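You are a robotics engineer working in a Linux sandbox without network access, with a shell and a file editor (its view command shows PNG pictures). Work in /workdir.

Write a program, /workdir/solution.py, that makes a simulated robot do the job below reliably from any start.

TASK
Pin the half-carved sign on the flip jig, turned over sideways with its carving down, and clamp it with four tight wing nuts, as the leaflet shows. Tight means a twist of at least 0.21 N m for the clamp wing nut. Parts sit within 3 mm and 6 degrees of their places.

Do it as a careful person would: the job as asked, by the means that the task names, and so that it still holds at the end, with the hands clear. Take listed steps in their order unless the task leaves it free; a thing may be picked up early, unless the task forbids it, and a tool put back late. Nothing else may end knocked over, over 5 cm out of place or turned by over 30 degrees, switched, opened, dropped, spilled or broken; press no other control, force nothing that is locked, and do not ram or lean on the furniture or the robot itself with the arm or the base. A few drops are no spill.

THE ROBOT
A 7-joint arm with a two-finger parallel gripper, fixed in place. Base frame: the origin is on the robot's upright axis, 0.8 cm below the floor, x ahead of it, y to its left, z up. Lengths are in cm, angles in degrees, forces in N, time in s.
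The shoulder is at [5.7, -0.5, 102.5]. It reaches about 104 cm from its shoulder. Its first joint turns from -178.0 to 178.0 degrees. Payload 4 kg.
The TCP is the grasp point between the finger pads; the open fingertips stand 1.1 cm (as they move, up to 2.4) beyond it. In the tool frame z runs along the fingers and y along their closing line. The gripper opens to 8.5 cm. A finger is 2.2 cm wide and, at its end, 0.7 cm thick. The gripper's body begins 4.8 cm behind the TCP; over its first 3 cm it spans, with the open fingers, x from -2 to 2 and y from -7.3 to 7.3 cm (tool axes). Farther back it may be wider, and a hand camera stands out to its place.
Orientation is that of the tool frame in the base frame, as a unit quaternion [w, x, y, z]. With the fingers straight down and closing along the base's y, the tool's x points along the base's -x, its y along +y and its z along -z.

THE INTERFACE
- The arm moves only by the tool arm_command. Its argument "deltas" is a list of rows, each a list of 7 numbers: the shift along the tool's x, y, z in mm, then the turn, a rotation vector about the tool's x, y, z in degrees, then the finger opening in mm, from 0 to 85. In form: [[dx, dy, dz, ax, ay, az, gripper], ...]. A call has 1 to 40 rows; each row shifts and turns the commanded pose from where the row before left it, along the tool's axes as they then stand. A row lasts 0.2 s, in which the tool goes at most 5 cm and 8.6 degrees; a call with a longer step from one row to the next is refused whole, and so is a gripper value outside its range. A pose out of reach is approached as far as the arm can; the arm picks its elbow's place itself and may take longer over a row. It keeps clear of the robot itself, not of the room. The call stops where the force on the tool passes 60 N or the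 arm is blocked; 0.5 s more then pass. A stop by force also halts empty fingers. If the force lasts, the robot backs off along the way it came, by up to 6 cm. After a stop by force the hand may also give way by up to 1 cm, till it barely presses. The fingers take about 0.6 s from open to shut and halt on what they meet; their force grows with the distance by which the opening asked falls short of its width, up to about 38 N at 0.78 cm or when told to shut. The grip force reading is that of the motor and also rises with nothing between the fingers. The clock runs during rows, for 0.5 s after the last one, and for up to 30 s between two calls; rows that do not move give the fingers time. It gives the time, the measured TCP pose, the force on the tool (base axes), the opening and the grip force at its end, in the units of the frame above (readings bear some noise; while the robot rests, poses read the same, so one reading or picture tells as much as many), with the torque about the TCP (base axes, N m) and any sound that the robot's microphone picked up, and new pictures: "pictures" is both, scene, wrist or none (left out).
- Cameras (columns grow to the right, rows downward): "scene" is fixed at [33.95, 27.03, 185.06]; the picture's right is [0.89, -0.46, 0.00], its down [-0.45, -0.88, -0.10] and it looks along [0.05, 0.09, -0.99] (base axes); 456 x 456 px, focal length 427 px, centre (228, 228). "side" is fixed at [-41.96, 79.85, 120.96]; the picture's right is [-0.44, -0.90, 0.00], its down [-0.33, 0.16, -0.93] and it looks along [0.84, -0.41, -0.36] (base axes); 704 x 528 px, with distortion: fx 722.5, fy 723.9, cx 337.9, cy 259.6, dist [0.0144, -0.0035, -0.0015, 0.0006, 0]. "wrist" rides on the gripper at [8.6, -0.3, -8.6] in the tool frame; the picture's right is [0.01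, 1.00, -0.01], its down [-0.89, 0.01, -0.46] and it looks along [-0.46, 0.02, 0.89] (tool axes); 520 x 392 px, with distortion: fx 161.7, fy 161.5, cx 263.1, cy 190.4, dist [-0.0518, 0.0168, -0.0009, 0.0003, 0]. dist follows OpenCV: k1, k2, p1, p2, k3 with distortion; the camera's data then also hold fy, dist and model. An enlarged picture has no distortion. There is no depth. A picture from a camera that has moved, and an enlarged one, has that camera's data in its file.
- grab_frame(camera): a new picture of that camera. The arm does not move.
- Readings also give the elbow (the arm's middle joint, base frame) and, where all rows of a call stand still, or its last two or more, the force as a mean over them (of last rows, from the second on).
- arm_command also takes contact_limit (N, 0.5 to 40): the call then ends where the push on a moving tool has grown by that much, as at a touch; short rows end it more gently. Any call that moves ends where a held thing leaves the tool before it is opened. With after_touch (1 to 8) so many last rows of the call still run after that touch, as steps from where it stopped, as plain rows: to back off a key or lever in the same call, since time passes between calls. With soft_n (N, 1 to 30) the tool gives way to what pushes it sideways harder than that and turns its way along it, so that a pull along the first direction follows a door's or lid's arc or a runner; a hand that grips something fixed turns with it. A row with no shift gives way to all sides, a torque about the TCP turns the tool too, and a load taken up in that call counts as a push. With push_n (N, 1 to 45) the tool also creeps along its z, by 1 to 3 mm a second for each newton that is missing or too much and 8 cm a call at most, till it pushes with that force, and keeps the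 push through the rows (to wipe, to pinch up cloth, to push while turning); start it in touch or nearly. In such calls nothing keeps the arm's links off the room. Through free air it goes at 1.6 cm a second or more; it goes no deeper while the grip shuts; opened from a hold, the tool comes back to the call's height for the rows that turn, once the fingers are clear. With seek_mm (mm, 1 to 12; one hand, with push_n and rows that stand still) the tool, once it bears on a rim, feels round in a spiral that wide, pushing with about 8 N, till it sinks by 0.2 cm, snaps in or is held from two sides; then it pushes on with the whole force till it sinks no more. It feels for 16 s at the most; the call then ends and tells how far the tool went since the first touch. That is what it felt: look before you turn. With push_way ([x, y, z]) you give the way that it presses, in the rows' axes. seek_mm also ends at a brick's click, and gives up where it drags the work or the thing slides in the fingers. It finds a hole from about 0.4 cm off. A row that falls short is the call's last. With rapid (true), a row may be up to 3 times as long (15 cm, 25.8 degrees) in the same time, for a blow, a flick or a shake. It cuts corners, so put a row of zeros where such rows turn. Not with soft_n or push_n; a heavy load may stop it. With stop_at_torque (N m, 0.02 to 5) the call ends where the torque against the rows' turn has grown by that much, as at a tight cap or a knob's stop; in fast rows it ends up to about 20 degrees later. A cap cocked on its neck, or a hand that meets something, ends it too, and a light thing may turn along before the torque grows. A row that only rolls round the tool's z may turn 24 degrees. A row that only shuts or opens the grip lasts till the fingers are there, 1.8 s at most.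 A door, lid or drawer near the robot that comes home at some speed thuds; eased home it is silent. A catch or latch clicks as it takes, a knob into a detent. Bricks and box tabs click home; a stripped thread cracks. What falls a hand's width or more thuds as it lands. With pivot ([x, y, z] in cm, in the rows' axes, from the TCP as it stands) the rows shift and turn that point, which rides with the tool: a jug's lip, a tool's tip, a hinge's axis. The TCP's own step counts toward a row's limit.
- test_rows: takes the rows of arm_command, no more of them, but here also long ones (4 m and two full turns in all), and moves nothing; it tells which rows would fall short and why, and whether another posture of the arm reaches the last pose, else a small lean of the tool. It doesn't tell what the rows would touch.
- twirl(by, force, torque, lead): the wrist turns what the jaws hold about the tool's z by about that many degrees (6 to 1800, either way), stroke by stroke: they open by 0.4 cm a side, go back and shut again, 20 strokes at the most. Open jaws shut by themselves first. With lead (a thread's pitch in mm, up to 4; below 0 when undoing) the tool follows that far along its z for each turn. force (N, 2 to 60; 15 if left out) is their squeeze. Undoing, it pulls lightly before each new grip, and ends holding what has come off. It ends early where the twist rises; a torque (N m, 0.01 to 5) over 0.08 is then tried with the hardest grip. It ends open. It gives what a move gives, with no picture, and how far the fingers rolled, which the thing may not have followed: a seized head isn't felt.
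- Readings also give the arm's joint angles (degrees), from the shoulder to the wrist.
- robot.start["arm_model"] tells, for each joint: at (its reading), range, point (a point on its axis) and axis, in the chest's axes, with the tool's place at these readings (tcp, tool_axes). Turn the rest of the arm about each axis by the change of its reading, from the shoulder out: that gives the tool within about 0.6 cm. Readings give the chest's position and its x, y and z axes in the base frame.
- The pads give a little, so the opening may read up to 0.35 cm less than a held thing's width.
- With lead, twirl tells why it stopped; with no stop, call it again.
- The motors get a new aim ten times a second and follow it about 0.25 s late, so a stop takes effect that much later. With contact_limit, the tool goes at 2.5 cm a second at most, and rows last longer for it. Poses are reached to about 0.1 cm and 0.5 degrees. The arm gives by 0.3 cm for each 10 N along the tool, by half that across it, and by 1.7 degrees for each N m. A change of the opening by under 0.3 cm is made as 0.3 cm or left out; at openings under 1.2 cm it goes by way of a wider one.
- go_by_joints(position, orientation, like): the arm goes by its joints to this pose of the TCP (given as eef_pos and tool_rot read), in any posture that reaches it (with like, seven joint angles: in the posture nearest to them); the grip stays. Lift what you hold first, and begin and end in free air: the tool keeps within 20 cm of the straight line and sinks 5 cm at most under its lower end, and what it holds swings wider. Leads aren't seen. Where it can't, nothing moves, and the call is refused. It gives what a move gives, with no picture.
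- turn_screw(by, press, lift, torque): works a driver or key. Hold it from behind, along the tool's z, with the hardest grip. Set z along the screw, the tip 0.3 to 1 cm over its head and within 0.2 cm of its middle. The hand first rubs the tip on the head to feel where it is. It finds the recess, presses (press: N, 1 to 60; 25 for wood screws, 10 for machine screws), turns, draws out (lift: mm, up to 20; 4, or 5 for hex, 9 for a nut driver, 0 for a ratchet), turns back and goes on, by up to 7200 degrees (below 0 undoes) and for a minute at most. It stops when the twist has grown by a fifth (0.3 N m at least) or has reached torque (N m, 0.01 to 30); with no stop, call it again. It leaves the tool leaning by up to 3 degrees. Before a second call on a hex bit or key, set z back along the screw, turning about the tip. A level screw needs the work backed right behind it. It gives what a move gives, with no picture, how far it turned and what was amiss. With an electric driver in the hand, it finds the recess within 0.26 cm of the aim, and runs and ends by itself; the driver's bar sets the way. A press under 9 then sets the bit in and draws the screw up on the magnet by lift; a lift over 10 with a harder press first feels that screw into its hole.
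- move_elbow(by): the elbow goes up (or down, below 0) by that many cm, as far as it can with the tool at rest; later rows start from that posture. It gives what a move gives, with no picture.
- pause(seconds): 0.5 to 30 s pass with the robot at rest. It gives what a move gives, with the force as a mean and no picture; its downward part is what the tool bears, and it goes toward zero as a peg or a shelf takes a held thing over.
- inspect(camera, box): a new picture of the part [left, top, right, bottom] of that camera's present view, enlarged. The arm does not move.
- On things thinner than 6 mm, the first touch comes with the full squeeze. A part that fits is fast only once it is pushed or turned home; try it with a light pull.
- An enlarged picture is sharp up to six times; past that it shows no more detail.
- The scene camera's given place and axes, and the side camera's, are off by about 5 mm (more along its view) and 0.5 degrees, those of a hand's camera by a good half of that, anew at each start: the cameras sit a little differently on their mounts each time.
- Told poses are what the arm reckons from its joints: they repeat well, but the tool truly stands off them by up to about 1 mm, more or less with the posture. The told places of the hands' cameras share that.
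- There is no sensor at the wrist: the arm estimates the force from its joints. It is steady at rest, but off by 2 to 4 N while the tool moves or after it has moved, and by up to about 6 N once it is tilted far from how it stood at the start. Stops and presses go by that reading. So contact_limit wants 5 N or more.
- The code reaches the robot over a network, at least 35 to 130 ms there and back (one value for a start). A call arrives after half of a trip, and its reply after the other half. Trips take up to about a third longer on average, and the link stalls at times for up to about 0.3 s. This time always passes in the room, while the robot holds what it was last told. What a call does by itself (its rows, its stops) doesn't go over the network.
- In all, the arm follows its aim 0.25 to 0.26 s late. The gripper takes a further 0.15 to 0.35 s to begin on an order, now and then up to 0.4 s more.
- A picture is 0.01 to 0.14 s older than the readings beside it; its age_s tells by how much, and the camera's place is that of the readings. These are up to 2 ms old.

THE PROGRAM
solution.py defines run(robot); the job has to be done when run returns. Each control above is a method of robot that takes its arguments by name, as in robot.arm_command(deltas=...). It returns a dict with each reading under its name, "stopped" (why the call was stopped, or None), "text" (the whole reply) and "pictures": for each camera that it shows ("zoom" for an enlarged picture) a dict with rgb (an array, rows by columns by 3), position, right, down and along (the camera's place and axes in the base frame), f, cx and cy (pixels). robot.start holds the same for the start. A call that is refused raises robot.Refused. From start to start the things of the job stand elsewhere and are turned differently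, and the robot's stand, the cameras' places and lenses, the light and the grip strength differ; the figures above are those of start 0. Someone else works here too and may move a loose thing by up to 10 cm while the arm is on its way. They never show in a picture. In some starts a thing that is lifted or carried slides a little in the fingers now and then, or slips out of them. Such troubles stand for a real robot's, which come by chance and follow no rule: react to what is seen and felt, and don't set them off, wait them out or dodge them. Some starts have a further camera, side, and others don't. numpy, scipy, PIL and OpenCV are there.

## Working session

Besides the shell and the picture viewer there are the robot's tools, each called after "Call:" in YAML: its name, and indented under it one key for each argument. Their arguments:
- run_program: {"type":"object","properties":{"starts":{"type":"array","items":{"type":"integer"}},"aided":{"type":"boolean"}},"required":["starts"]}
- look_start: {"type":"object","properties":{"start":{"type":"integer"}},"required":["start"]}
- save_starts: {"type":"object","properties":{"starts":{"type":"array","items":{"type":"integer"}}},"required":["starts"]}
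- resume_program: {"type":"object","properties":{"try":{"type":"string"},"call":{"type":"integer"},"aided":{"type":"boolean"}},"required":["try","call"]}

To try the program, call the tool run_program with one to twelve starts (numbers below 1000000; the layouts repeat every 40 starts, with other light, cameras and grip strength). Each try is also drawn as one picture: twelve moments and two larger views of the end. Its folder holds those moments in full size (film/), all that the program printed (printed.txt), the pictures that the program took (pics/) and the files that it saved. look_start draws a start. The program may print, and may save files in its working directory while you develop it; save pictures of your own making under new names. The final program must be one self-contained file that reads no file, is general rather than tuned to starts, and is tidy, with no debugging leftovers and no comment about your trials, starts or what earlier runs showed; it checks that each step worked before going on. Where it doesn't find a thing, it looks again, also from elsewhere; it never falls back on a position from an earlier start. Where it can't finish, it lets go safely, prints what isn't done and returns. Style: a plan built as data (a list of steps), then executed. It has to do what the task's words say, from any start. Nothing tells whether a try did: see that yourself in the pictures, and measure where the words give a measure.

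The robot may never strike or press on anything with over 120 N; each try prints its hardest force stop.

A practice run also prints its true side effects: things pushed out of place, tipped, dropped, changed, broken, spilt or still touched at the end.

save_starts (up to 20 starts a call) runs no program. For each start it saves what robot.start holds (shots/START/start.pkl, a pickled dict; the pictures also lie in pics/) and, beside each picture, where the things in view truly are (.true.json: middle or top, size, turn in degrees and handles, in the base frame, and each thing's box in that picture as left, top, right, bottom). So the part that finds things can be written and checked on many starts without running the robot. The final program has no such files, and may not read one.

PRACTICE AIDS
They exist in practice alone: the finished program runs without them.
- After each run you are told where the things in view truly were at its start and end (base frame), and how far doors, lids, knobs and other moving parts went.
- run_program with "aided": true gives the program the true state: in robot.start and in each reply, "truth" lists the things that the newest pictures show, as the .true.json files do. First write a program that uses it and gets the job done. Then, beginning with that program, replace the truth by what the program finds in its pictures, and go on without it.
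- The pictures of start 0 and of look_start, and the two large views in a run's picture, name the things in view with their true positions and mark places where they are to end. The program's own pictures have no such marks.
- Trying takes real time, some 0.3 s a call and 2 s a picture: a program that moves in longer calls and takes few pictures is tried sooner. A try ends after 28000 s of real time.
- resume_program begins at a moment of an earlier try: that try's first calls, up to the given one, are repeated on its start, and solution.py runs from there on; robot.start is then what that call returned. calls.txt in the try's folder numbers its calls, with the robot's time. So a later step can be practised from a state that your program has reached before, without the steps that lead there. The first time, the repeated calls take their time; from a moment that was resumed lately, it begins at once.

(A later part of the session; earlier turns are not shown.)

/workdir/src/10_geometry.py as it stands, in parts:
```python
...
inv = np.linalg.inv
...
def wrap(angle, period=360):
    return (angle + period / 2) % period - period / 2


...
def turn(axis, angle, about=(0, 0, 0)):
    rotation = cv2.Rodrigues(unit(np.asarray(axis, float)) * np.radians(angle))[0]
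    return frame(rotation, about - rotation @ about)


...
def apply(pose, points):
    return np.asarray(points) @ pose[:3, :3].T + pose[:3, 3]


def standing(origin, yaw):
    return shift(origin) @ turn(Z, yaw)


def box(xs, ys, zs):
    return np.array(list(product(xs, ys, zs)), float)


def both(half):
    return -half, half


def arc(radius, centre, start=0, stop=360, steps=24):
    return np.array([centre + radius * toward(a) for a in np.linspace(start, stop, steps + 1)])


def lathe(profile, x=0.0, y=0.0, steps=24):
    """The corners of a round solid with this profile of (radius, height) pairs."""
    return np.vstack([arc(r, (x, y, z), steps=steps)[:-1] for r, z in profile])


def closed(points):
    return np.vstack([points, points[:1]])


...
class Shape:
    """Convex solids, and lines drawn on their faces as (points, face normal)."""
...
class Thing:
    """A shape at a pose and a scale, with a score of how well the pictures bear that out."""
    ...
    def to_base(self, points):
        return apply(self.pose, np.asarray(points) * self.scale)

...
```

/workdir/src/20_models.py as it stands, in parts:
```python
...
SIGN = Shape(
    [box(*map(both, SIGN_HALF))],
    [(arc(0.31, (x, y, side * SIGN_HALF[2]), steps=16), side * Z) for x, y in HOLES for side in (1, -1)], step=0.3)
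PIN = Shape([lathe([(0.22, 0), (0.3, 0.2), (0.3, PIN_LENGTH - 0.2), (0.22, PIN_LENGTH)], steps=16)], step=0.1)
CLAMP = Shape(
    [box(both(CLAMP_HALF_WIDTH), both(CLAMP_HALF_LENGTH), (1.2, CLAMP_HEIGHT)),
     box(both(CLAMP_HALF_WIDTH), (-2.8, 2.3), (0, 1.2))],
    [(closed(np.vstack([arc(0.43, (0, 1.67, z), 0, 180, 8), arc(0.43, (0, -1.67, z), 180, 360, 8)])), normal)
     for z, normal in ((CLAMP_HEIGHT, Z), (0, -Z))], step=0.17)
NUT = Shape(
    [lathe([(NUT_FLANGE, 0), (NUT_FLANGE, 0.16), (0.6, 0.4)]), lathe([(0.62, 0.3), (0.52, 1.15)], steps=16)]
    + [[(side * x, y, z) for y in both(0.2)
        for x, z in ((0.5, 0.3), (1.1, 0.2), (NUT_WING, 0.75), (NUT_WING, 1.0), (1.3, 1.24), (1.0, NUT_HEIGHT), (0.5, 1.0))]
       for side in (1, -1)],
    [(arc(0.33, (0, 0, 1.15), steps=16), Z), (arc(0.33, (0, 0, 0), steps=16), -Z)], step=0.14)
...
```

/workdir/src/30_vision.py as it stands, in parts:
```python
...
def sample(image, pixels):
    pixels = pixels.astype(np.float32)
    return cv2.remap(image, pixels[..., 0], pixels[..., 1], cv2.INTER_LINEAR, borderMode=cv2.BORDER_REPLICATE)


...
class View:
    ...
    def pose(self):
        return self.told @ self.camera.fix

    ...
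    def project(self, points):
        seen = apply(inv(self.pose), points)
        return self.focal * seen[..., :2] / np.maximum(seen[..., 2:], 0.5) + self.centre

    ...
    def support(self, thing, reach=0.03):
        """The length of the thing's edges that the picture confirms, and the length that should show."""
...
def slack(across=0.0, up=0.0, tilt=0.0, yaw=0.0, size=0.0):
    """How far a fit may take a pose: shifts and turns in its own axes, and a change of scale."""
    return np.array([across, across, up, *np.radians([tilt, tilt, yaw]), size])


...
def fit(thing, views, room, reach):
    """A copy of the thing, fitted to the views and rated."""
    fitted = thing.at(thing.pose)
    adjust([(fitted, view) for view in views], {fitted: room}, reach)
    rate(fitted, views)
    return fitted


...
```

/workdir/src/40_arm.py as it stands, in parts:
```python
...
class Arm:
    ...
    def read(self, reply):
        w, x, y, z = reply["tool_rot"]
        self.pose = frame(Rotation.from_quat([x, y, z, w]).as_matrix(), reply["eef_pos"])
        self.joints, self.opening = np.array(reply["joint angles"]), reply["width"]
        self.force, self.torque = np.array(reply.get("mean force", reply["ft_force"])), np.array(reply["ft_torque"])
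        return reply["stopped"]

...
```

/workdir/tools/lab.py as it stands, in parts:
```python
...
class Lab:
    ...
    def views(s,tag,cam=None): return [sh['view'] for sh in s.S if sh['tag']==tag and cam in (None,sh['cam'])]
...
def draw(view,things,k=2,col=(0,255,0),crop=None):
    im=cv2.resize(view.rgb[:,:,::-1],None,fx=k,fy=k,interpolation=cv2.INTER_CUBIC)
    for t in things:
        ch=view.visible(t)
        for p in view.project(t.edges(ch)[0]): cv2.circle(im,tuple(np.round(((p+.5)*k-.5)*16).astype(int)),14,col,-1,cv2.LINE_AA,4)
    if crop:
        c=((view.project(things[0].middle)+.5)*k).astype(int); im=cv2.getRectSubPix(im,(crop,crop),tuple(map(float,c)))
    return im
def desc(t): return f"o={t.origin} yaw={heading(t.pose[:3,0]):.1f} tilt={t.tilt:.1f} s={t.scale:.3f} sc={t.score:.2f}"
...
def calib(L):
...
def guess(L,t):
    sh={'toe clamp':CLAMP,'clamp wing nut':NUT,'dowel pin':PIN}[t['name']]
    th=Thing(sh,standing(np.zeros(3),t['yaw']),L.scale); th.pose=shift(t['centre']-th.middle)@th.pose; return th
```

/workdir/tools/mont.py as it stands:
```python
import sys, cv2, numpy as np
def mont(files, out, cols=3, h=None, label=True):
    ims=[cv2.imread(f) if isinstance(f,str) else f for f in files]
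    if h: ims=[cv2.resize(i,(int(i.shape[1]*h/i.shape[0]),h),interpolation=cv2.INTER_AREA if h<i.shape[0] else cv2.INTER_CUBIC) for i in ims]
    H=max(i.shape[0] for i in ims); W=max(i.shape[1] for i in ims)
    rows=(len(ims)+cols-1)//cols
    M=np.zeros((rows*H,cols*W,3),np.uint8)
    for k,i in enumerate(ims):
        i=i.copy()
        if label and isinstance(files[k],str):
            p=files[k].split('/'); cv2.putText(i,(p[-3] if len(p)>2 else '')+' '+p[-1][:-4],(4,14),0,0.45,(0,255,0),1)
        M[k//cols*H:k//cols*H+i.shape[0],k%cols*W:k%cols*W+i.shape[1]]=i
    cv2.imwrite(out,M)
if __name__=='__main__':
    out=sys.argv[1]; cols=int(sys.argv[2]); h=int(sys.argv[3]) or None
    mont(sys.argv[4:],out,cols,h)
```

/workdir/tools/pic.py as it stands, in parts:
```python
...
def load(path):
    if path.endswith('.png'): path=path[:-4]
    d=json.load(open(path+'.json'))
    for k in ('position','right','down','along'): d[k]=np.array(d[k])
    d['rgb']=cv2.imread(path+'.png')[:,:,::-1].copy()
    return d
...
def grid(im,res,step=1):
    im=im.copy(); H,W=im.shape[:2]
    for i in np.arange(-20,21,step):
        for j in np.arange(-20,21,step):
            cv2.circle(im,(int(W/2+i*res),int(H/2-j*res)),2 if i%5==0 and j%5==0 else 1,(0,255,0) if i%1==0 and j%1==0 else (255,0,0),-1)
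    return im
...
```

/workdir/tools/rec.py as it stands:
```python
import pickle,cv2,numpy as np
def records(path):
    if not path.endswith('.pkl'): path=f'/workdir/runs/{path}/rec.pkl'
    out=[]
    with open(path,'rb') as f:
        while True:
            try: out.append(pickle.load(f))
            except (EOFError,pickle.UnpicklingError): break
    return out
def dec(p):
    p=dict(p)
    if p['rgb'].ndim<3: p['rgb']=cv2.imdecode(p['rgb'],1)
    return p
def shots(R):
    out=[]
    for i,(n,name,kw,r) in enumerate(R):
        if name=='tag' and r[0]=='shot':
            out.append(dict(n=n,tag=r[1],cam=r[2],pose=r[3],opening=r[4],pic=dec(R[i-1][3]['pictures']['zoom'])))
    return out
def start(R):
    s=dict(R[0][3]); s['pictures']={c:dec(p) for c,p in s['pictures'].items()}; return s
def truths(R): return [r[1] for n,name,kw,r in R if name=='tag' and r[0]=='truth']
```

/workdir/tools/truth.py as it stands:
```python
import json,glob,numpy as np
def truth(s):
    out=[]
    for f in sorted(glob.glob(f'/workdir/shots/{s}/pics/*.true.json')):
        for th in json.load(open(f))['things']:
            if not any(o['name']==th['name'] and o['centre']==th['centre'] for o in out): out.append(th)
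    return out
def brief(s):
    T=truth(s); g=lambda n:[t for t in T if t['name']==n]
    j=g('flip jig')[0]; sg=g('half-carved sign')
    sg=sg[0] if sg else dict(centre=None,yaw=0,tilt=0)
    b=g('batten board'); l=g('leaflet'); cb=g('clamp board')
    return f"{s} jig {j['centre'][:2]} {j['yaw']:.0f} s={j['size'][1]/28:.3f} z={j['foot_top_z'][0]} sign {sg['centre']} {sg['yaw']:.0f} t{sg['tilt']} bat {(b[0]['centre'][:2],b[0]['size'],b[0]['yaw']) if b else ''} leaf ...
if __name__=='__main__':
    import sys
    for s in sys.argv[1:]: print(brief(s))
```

View /workdir/view/a.png

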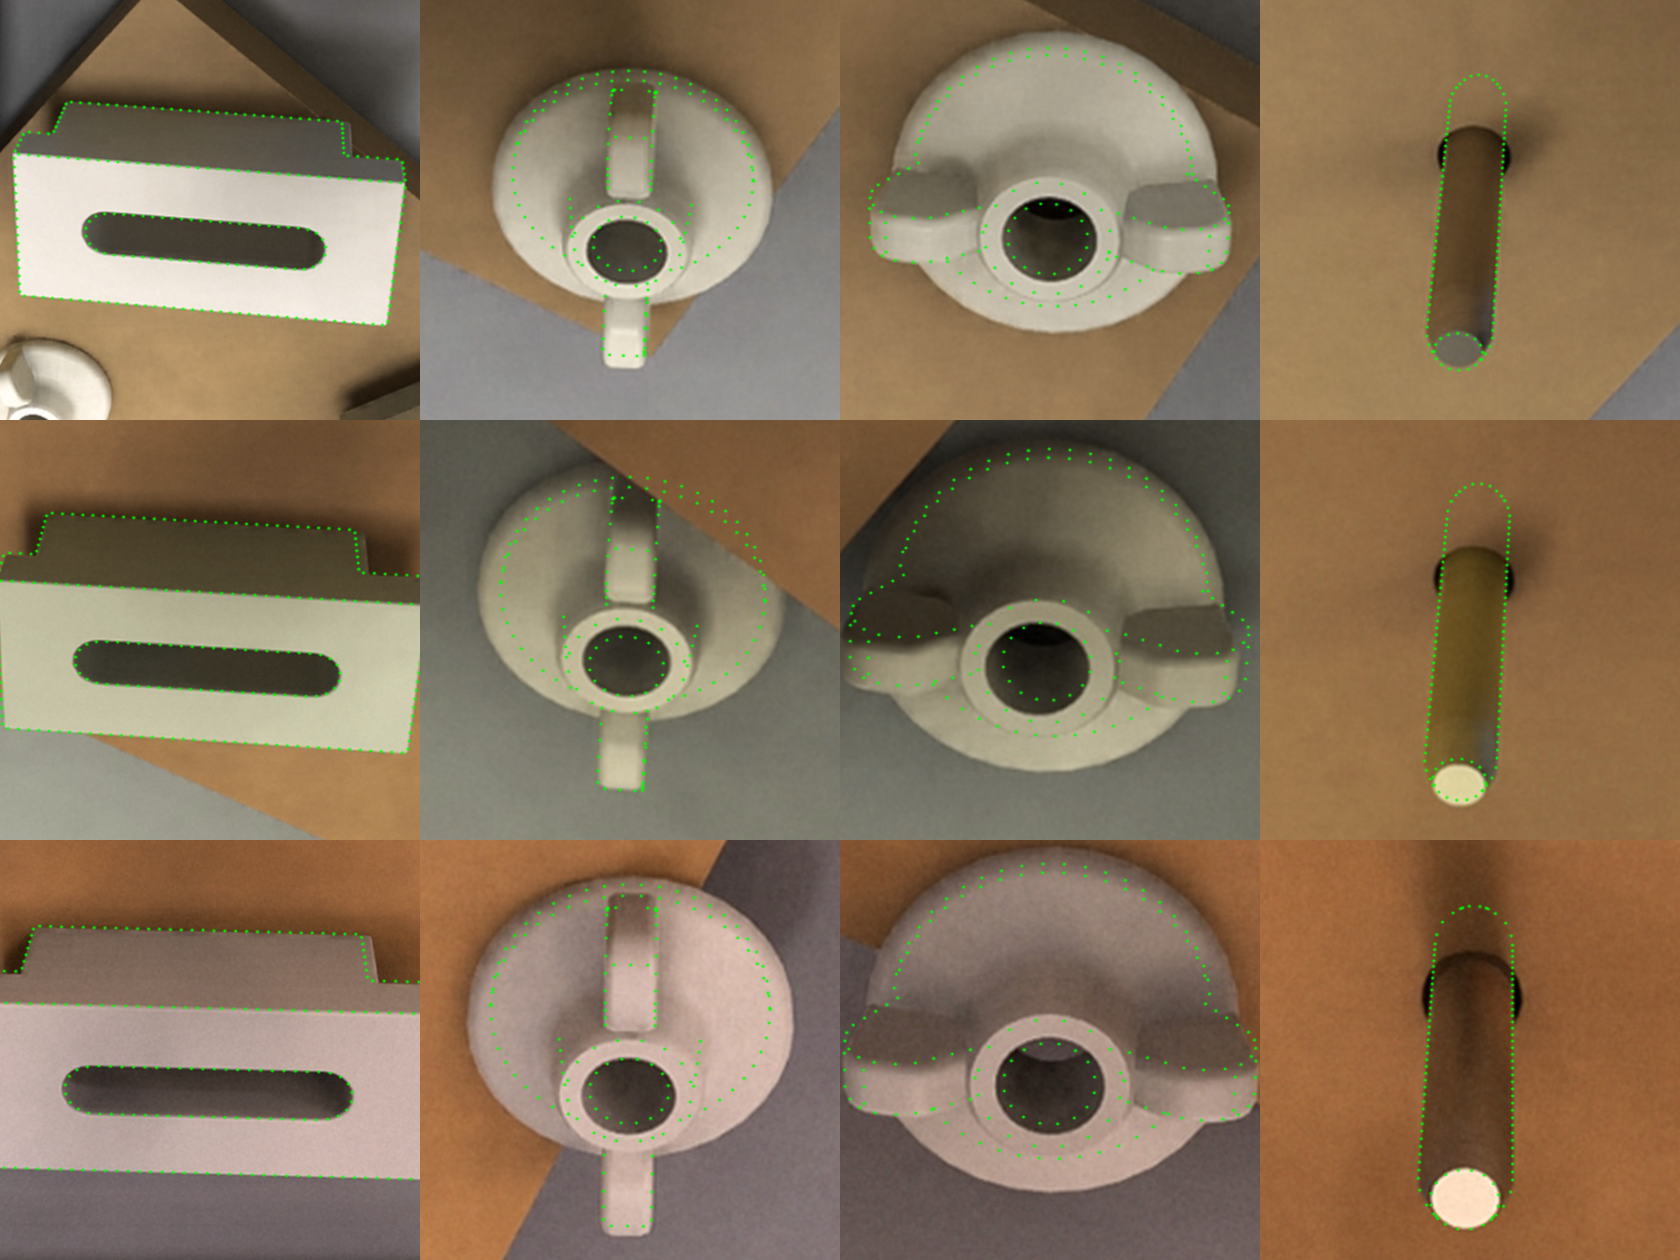

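```bash
cd /workdir && cat > tools/tune.py <<'EOF'
def tune(build,p,data,rounds,steps,room,verbose=True):
    """data: list of [thing, views]"""
    def cost(p,reach):
        sh=build(p); f=e=0
        for t,V in data:
            for v in V:
                a,b=v.support(Thing(sh,t.pose,t.scale),reach); f+=a; e+=b
        return f/e
    for st in np.geomspace(*steps,rounds):
        for k in p:
            c=[cost({**p,k:p[k]+d*st},st) for d in (-1,0,1)]
            den=2*c[1]-c[0]-c[2]
            p[k]+=st*(np.clip((c[2]-c[0])/(2*den),-1,1) if den>1e-6 else np.sign(c[2]-c[0])*.7)
        sh=build(p)
        for d in data: d[0]=fit(Thing(sh,d[0].pose,d[0].scale),d[1],room,st*1.2)
        if verbose: print(round(st,3),round(np.mean([d[0].score for d in data]),3),{k:round(float(v),3) for k,v in p.items()},flush=True)
    return p
EOF
python3 - <<'EOF'
exec(open('/workdir/tools/lab.py').read()); exec(open('/workdir/tools/tune.py').read())
N=[];C=[];P=[];J=[]
def nut(p):
    return Shape([lathe([(p['fr'],0),(p['fr'],p['fh']),(p['hb'],.45)]), lathe([(p['hb'], 0.4), (p['ht'], p['hh'])], steps=20)]
    + [[(side * x, y, z) for y in both(p['wt'])
        for x, z in ((0.5, 0.3), (p['x0'], 0.2), (p['x1'], p['z1']), (p['x1'], p['z2']), (p['x3'], p['z3']), (p['x4'], p['z4']), (0.5, p['z5']))]
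       for side in (1, -1)],
    [(arc(p['bore'], (0, 0, p['hh']), steps=16), Z), (arc(p['bore'], (0, 0, 0), steps=16), -Z)], step=0.14)
def clamp(p):
    return Shape([box(both(p['w']), both(p['l']), (p['st'], p['h'])),box(both(p['w']), (-p['a'], p['b']), (0, p['st']))],
    [(closed(np.vstack([arc(p['r'], (0, p['c'], z), 0, 180, 8), arc(p['r'], (0, -p['c'], z), 180, 360, 8)])), normal)
     for z, normal in ((p['h'], Z), (0, -Z))], step=0.17)
def jig(p):
    return Shape([box(both(p['bw']), both(p['bl']), (-p['H'], -p['h'])), box(both(p['rw']), both(p['rl']), (-p['h'], 0))]
    + [lathe([(p['sr'], 0), (p['sr'], p['sh'] - 0.08), (p['st'], p['sh'])], x*p['sx'], y*p['sy'], 12) for x in (1,-1) for y in (1,-1)],
    [(arc(p['hr'], (0, y*p['hy'], 0)), Z) for y in (1,-1)], step=0.5)
for s in (4,47,9,7,10,16,52,44):
    L=Lab(f'008_start{s}'); j=calib(L); J.append([j,L.views('jigw')+L.views('jig')])
    for t in L.g('toe clamp')+L.g('clamp wing nut')+L.g('dowel pin'):
        V=L.views(t,'wrist')
        if not V or t['tilt']: continue
        g=guess(L,t); g.pose=g.pose@turn(Z,180)
        {NUT:N,CLAMP:C,PIN:P}[g.shape].append([g,V])
p=dict(fr=1.36,fh=.14,hb=.7,ht=.56,hh=1.2,wt=.19,x0=1.15,x1=1.45,z1=.75,z2=1.05,x3=1.3,z3=1.26,x4=1.0,z4=1.3,z5=1.05,bore=.38)
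for d in N: d[0]=fit(Thing(nut(p),d[0].pose,d[0].scale),d[1],slack(.3,.2,.1,3),.2)
tune(nut,p,N,7,(.08,.02),slack(.1,.1,.05,1))
for d in C: d[0]=fit(d[0],d[1],slack(.3,.2,.1,3),.2)
tune(clamp,dict(w=1.48,l=3.3,st=1.2,h=1.95,a=2.8,b=2.35,r=.43,c=1.67),C,4,(.06,.02),slack(.1,.1,.05,1))
tune(jig,dict(bw=10,bl=14,H=5.6,h=3.8,rw=5.6,rl=13.6,sr=.39,sh=2.8,st=.32,sx=3.8,sy=10,hr=.31,hy=6.6),J,4,(.08,.03),slack(.1,.1,.05,1))
mont([draw(v,[d[0]],k=2.2,crop=420) for d in N[:8:2] for v in d[1]],'view/a.png',4,None)
EOF
```

```text
0.08 0.583 {'fr': 1.397, 'fh': 0.22, 'hb': 0.756, 'ht': 0.575, 'hh': 1.193, 'wt': 0.184, 'x0': 1.204, 'x1': 1.446, 'z1': 0.76, 'z2': 1.106, 'x3': 1.234, 'z3': 1.262, 'x4': 0.92, 'z4': 1.272, 'z5': 1.031, 'bore': 0.387}
0.063 0.593 {'fr': 1.394, 'fh': 0.249, 'hb': 0.765, 'ht': 0.578, 'hh': 1.182, 'wt': 0.184, 'x0': 1.255, 'x1': 1.432, 'z1': 0.776, 'z2': 1.133, 'x3': 1.178, 'z3': 1.236, 'x4': 0.907, 'z4': 1.25, 'z5': 1.073, 'bore': 0.389}
0.05 0.598 {'fr': 1.393, 'fh': 0.253, 'hb': 0.742, 'ht': 0.579, 'hh': 1.178, 'wt': 0.186, 'x0': 1.305, 'x1': 1.424, 'z1': 0.811, 'z2': 1.132, 'x3': 1.228, 'z3': 1.265, 'x4': 0.887, 'z4': 1.3, 'z5': 1.049, 'bore': 0.389}
0.04 0.605 {'fr': 1.394, 'fh': 0.257, 'hb': 0.752, 'ht': 0.577, 'hh': 1.174, 'wt': 0.186, 'x0': 1.301, 'x1': 1.43, 'z1': 0.809, 'z2': 1.127, 'x3': 1.23, 'z3': 1.268, 'x4': 0.887, 'z4': 1.283, 'z5': 1.031, 'bore': 0.39}
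0.032 0.609 {'fr': 1.395, 'fh': 0.257, 'hb': 0.742, 'ht': 0.573, 'hh': 1.171, 'wt': 0.188, 'x0': 1.293, 'x1': 1.434, 'z1': 0.841, 'z2': 1.123, 'x3': 1.226, 'z3': 1.272, 'x4': 0.875, 'z4': 1.315, 'z5': 1.036, 'bore': 0.39}
0.025 0.611 {'fr': 1.396, 'fh': 0.259, 'hb': 0.746, 'ht': 0.571, 'hh': 1.171, 'wt': 0.188, 'x0': 1.318, 'x1': 1.437, 'z1': 0.857, 'z2': 1.127, 'x3': 1.224, 'z3': 1.283, 'x4': 0.867, 'z4': 1.302, 'z5': 1.022, 'bore': 0.391}
0.02 0.611 {'fr': 1.397, 'fh': 0.261, 'hb': 0.745, 'ht': 0.57, 'hh': 1.167, 'wt': 0.188, 'x0': 1.316, 'x1': 1.438, 'z1': 0.877, 'z2': 1.127, 'x3': 1.211, 'z3': 1.282, 'x4': 0.881, 'z4': 1.315, 'z5': 1.016, 'bore': 0.391}
0.06 0.773 {'w': 1.475, 'l': 3.291, 'st': 1.232, 'h': 1.947, 'a': 2.792, 'b': 2.392, 'r': 0.438, 'c': 1.686}
0.042 0.781 {'w': 1.475, 'l': 3.289, 'st': 1.238, 'h': 1.946, 'a': 2.785, 'b': 2.434, 'r': 0.439, 'c': 1.686}
0.029 0.784 {'w': 1.475, 'l': 3.288, 'st': 1.239, 'h': 1.945, 'a': 2.785, 'b': 2.462, 'r': 0.44, 'c': 1.686}
0.02 0.784 {'w': 1.474, 'l': 3.287, 'st': 1.239, 'h': 1.945, 'a': 2.786, 'b': 2.457, 'r': 0.44, 'c': 1.687}
0.08 0.835 {'bw': 10.017, 'bl': 14.028, 'H': 5.55, 'h': 3.72, 'rw': 5.598, 'rl': 13.595, 'sr': 0.375, 'sh': 2.725, 'st': 0.315, 'sx': 3.802, 'sy': 10.0, 'hr': 0.298, 'hy': 6.599}
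0.058 0.843 {'bw': 10.006, 'bl': 14.021, 'H': 5.608, 'h': 3.69, 'rw': 5.599, 'rl': 13.596, 'sr': 0.379, 'sh': 2.731, 'st': 0.312, 'sx': 3.801, 'sy': 9.999, 'hr': 0.297, 'hy': 6.599}
0.042 0.847 {'bw': 9.998, 'bl': 14.012, 'H': 5.64, 'h': 3.672, 'rw': 5.599, 'rl': 13.597, 'sr': 0.383, 'sh': 2.733, 'st': 0.312, 'sx': 3.801, 'sy': 9.999, 'hr': 0.299, 'hy': 6.6}
0.03 0.848 {'bw': 9.994, 'bl': 14.007, 'H': 5.668, 'h': 3.66, 'rw': 5.599, 'rl': 13.598, 'sr': 0.384, 'sh': 2.733, 'st': 0.315, 'sx': 3.801, 'sy': 10.0, 'hr': 0.301, 'hy': 6.6}
```

View /workdir/view/a.png

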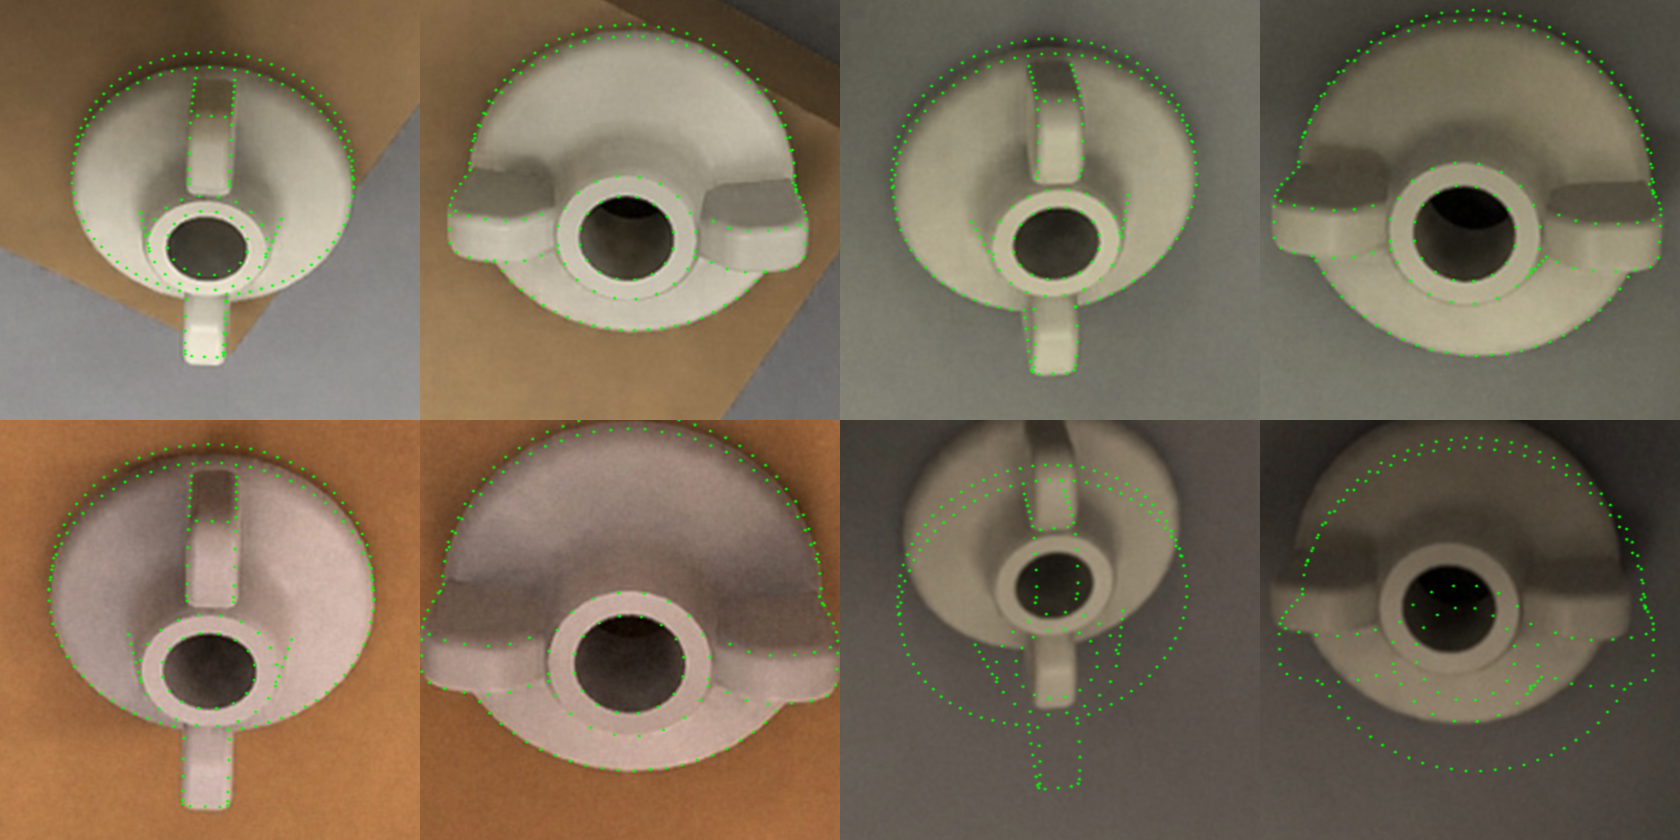

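```bash
cd /workdir && python3 tools/mont.py view/a.png 5 380 $(for s in 40 41 42 43 45 46 48 49 50 51 53 54 55 56 57 58 59 3 7 12; do ls shots/$s/pics/*scene.png; done); python3 - <<'EOF'
import pickle
for s in list(range(20))+list(range(40,60)):
    p=pickle.load(open(f'/workdir/shots/{s}/start.pkl','rb'))['pictures']['scene']; print(s,p['rgb'].shape[:2],round(p['f']),p.get('dist'),p['position'],end=' | ')
EOF
```

```text
0 (456, 456) 427 None [ 33.95  27.03 185.06] | 1 (456, 456) 622 None [ 24.4   -4.13 214.95] | 2 (456, 456) 466 None [ 37.12  14.22 177.5 ] | 3 (456, 456) 520 None [ 23.99  36.13 183.53] | 4 (456, 456) 425 None [  9.25  53.57 182.51] | 5 (456, 456) 463 None [ 10.17  20.83 176.35] | 6 (456, 456) 434 None [ 13.29  29.62 177.98] | 7 (456, 456) 626 None [2.6360e+01 1.5000e-01 2.1519e+02] | 8 (456, 456) 414 None [ 45.96   9.59 182.4 ] | 9 (456, 456) 505 None [ 16.6   29.92 181.42] | 10 (456, 456) 446 None [ 17.31  17.32 180.16] | 11 (456, 456) 433 None [ 28.81   2.53 174.38] | 12 (456, 456) 432 None [ 20.92  19.02 180.69] | 13 (456, 456) 470 None [ 61.59  52.03 176.84] | 14 (456, 456) 473 None [ 23.81  -1.77 178.13] | 15 (456, 456) 462 None [ 18.32  29.63 177.29] | 16 (456, 456) 420 None [ 17.72  19.99 181.49] | 17 (456, 456) 626 None [ 19.07 -20.35 209.92] | 18 (456, 456) 441 None [ 13.24  40.2  183.57] | 19 (456, 456) 410 None [ -6.64  40.58 172.71] | 40 (456, 456) 626 None [ 17.14  10.16 215.49] | 41 (456, 456) 499 None [ 43.63  -0.25 180.07] | 42 (456, 456) 458 None [ 35.89  14.83 177.63] | 43 (456, 456) 504 None [ 31.18  24.56 185.  ] | 44 (456, 456) 425 None [ 11.15  51.56 183.74] | 45 (456, 456) 405 None [ 51.38  32.62 177.42] | 46 (456, 456) 464 None [ 46.74  45.18 182.34] | 47 (456, 456) 432 None [ 49.97  -9.39 179.16] | 48 (456, 456) 436 None [  5.78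  33.39 183.64] | 49 (456, 456) 387 None [ 20.68  52.6  182.42] | 50 (456, 456) 386 None [ 18.65  32.19 182.59] | 51 (456, 456) 432 None [ 24.07  22.98 178.91] | 52 (456, 456) 626 None [ 22.18  -3.45 212.46] | 53 (456, 456) 464 None [ 57.71  29.6  179.83] | 54 (456, 456) 626 None [ 29.43 -14.82 211.98] | 55 (456, 456) 472 None [ 47.16   9.9  177.59] | 56 (456, 456) 408 None [  6.87  26.69 179.45] | 57 (456, 456) 544 None [ 18.84   7.18 181.37] | 58 (456, 456) 450 None [  1.25  48.27 179.36] | 59 (456, 456) 601 None [-14.58  23.74 206.27] | 
```

View /workdir/view/a.png

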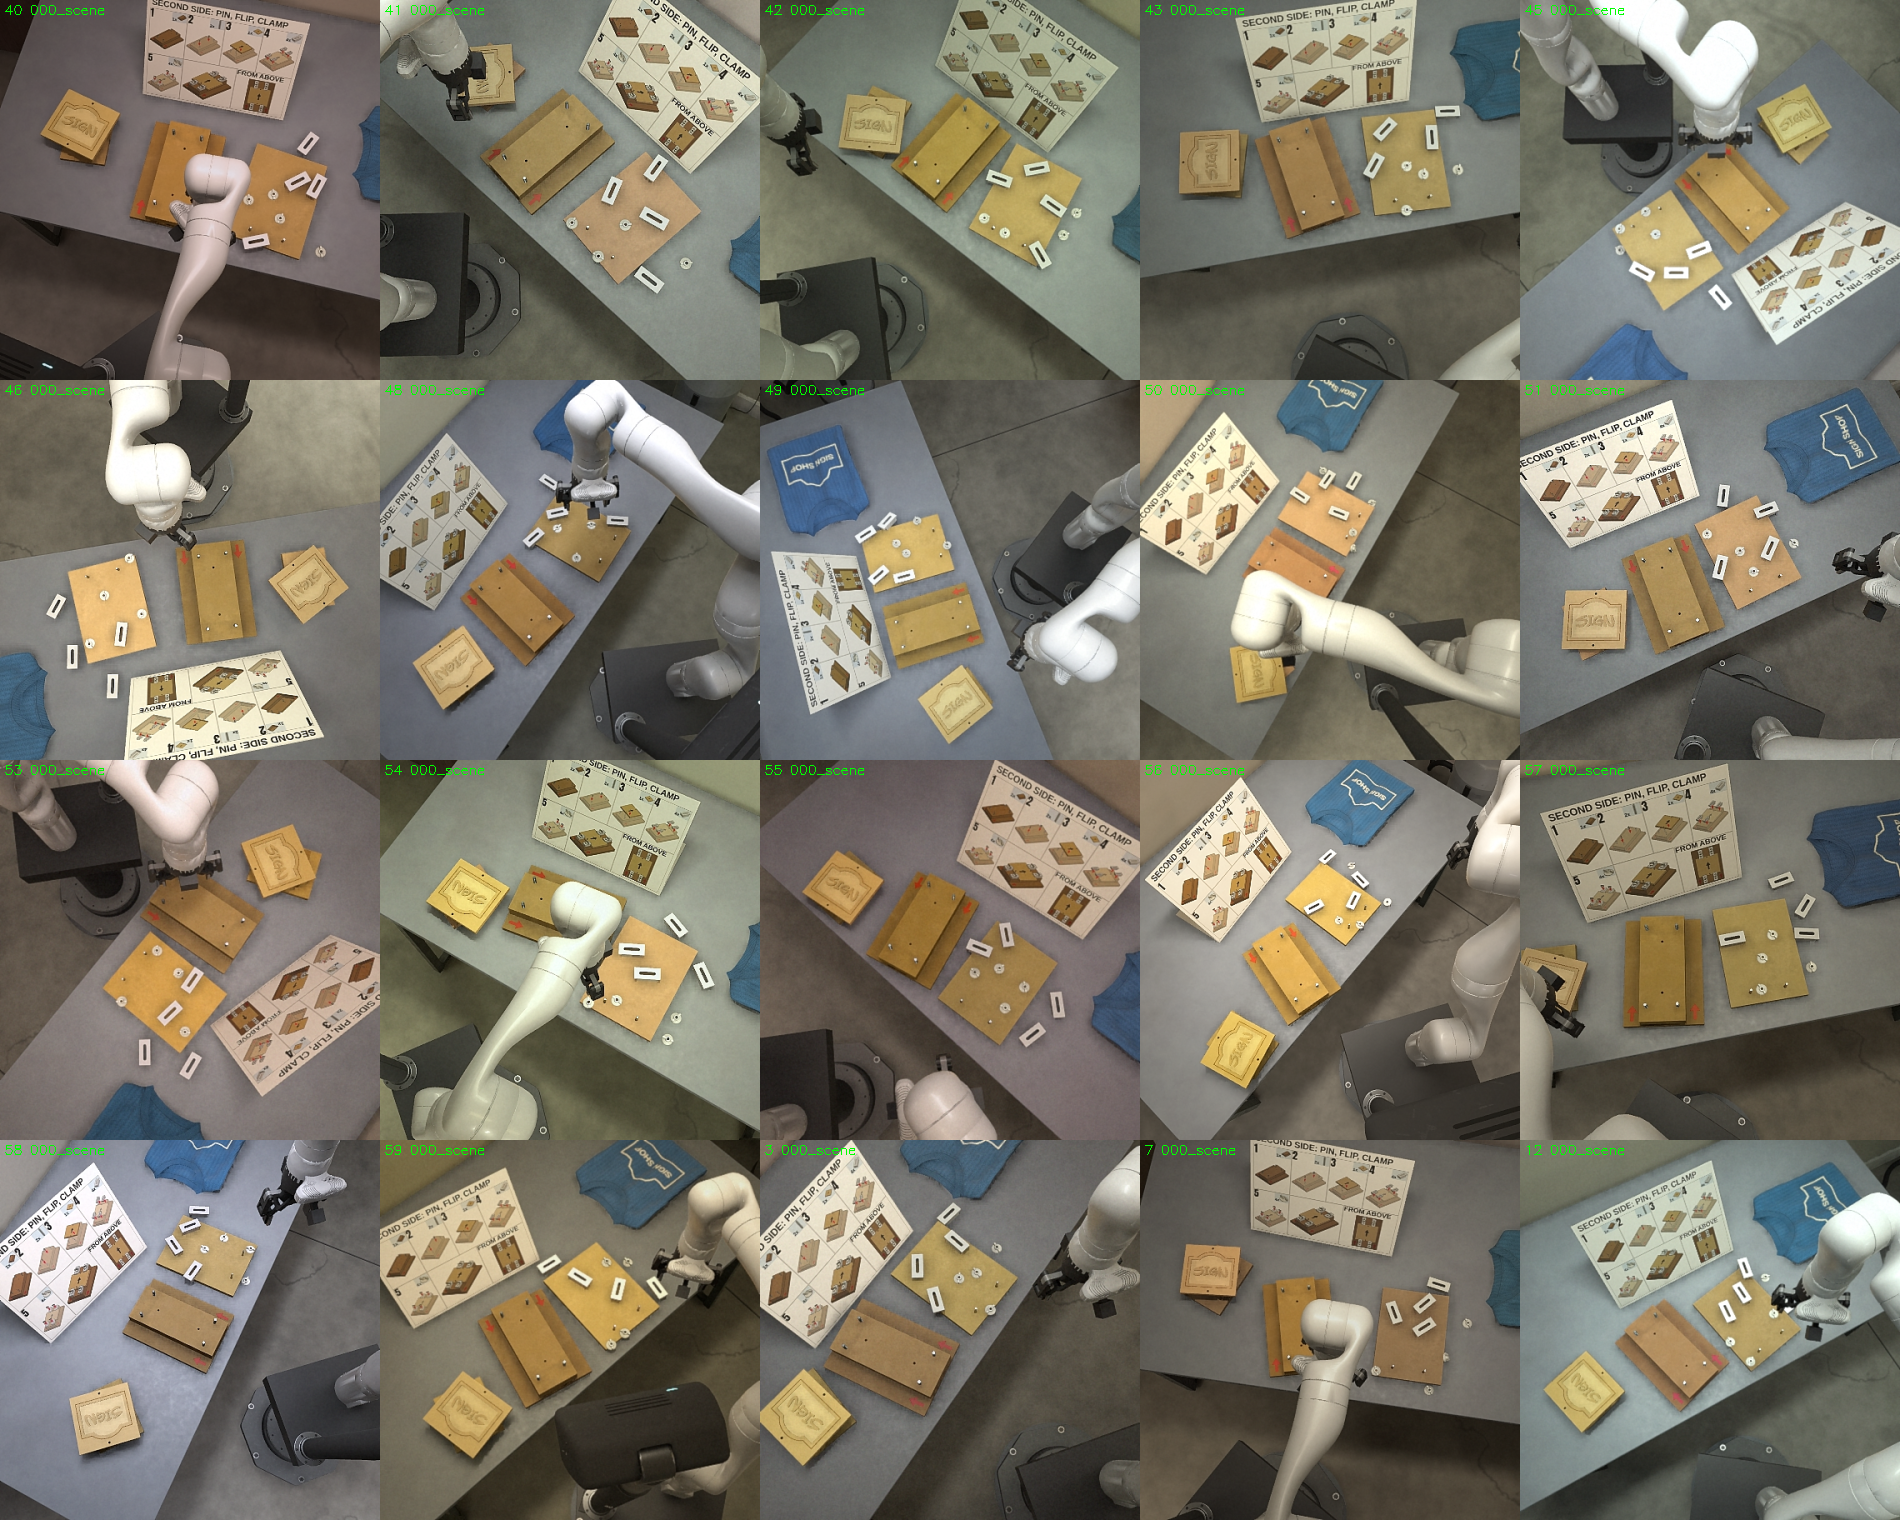

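```bash
cd /workdir && python3 - <<'EOF'
exec(open('/workdir/tools/lab.py').read())
from pic import grid
from truth import truth
for s in range(20):
    T=truth(s)+truth(s+40); g=lambda n:[t for t in T if t['name']==n]
    J=g('flip jig')[0]; sc=J['size'][1]/28; jp=inv(standing(J['centre'],J['yaw']))
    b=g('batten board'); S=g('half-carved sign')[0]; l=g('leaflet')[0]; cb=g('clamp board')[0]
    print(s,f'{sc:.3f}','sign',apply(jp,S['centre'])[:2].round(0),round(wrap(S['yaw']-J['yaw'])),(np.array(S['size'])/sc).round(1),
      'bat',((np.array(b[0]['size'])/sc).round(1),apply(inv(standing(b[0]['centre'],b[0]['yaw'])),S['centre'])[:2].round(1),round(wrap(b[0]['yaw']-J['yaw']))) if b else '',
      'leaf',l['size'],'cb',(np.array(cb['size'])/sc).round(1))
print(sorted({t['name'] for s in range(20) for t in truth(s)}))
ims=[]
for s in (47,52):
    L=Lab(f'008_start{s}'); j=calib(L); S=L.g('half-carved sign')[0]; V=L.views('sign')
    t=fit(Thing(SIGN,standing(S['centre'],S['yaw']),L.scale),V,slack(1,.1,.1,2,.02),.5); print(desc(t),L.scale,S['centre'])
    res=50; A,B=np.meshgrid((np.arange(850)+.5)/res-8.5,8.5-(np.arange(850)+.5)/res)
    ims.append(grid(sample(V[0].rgb[:,:,::-1].copy(),V[0].project(t.to_base(np.stack([A,B,A*0+.6],-1)))),res,1))
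mont(ims,'view/a.png',2,None)
EOF
```

```text
Traceback (most recent call last):
  File "<stdin>", line 7, in <module>
IndexError: list index out of range
```

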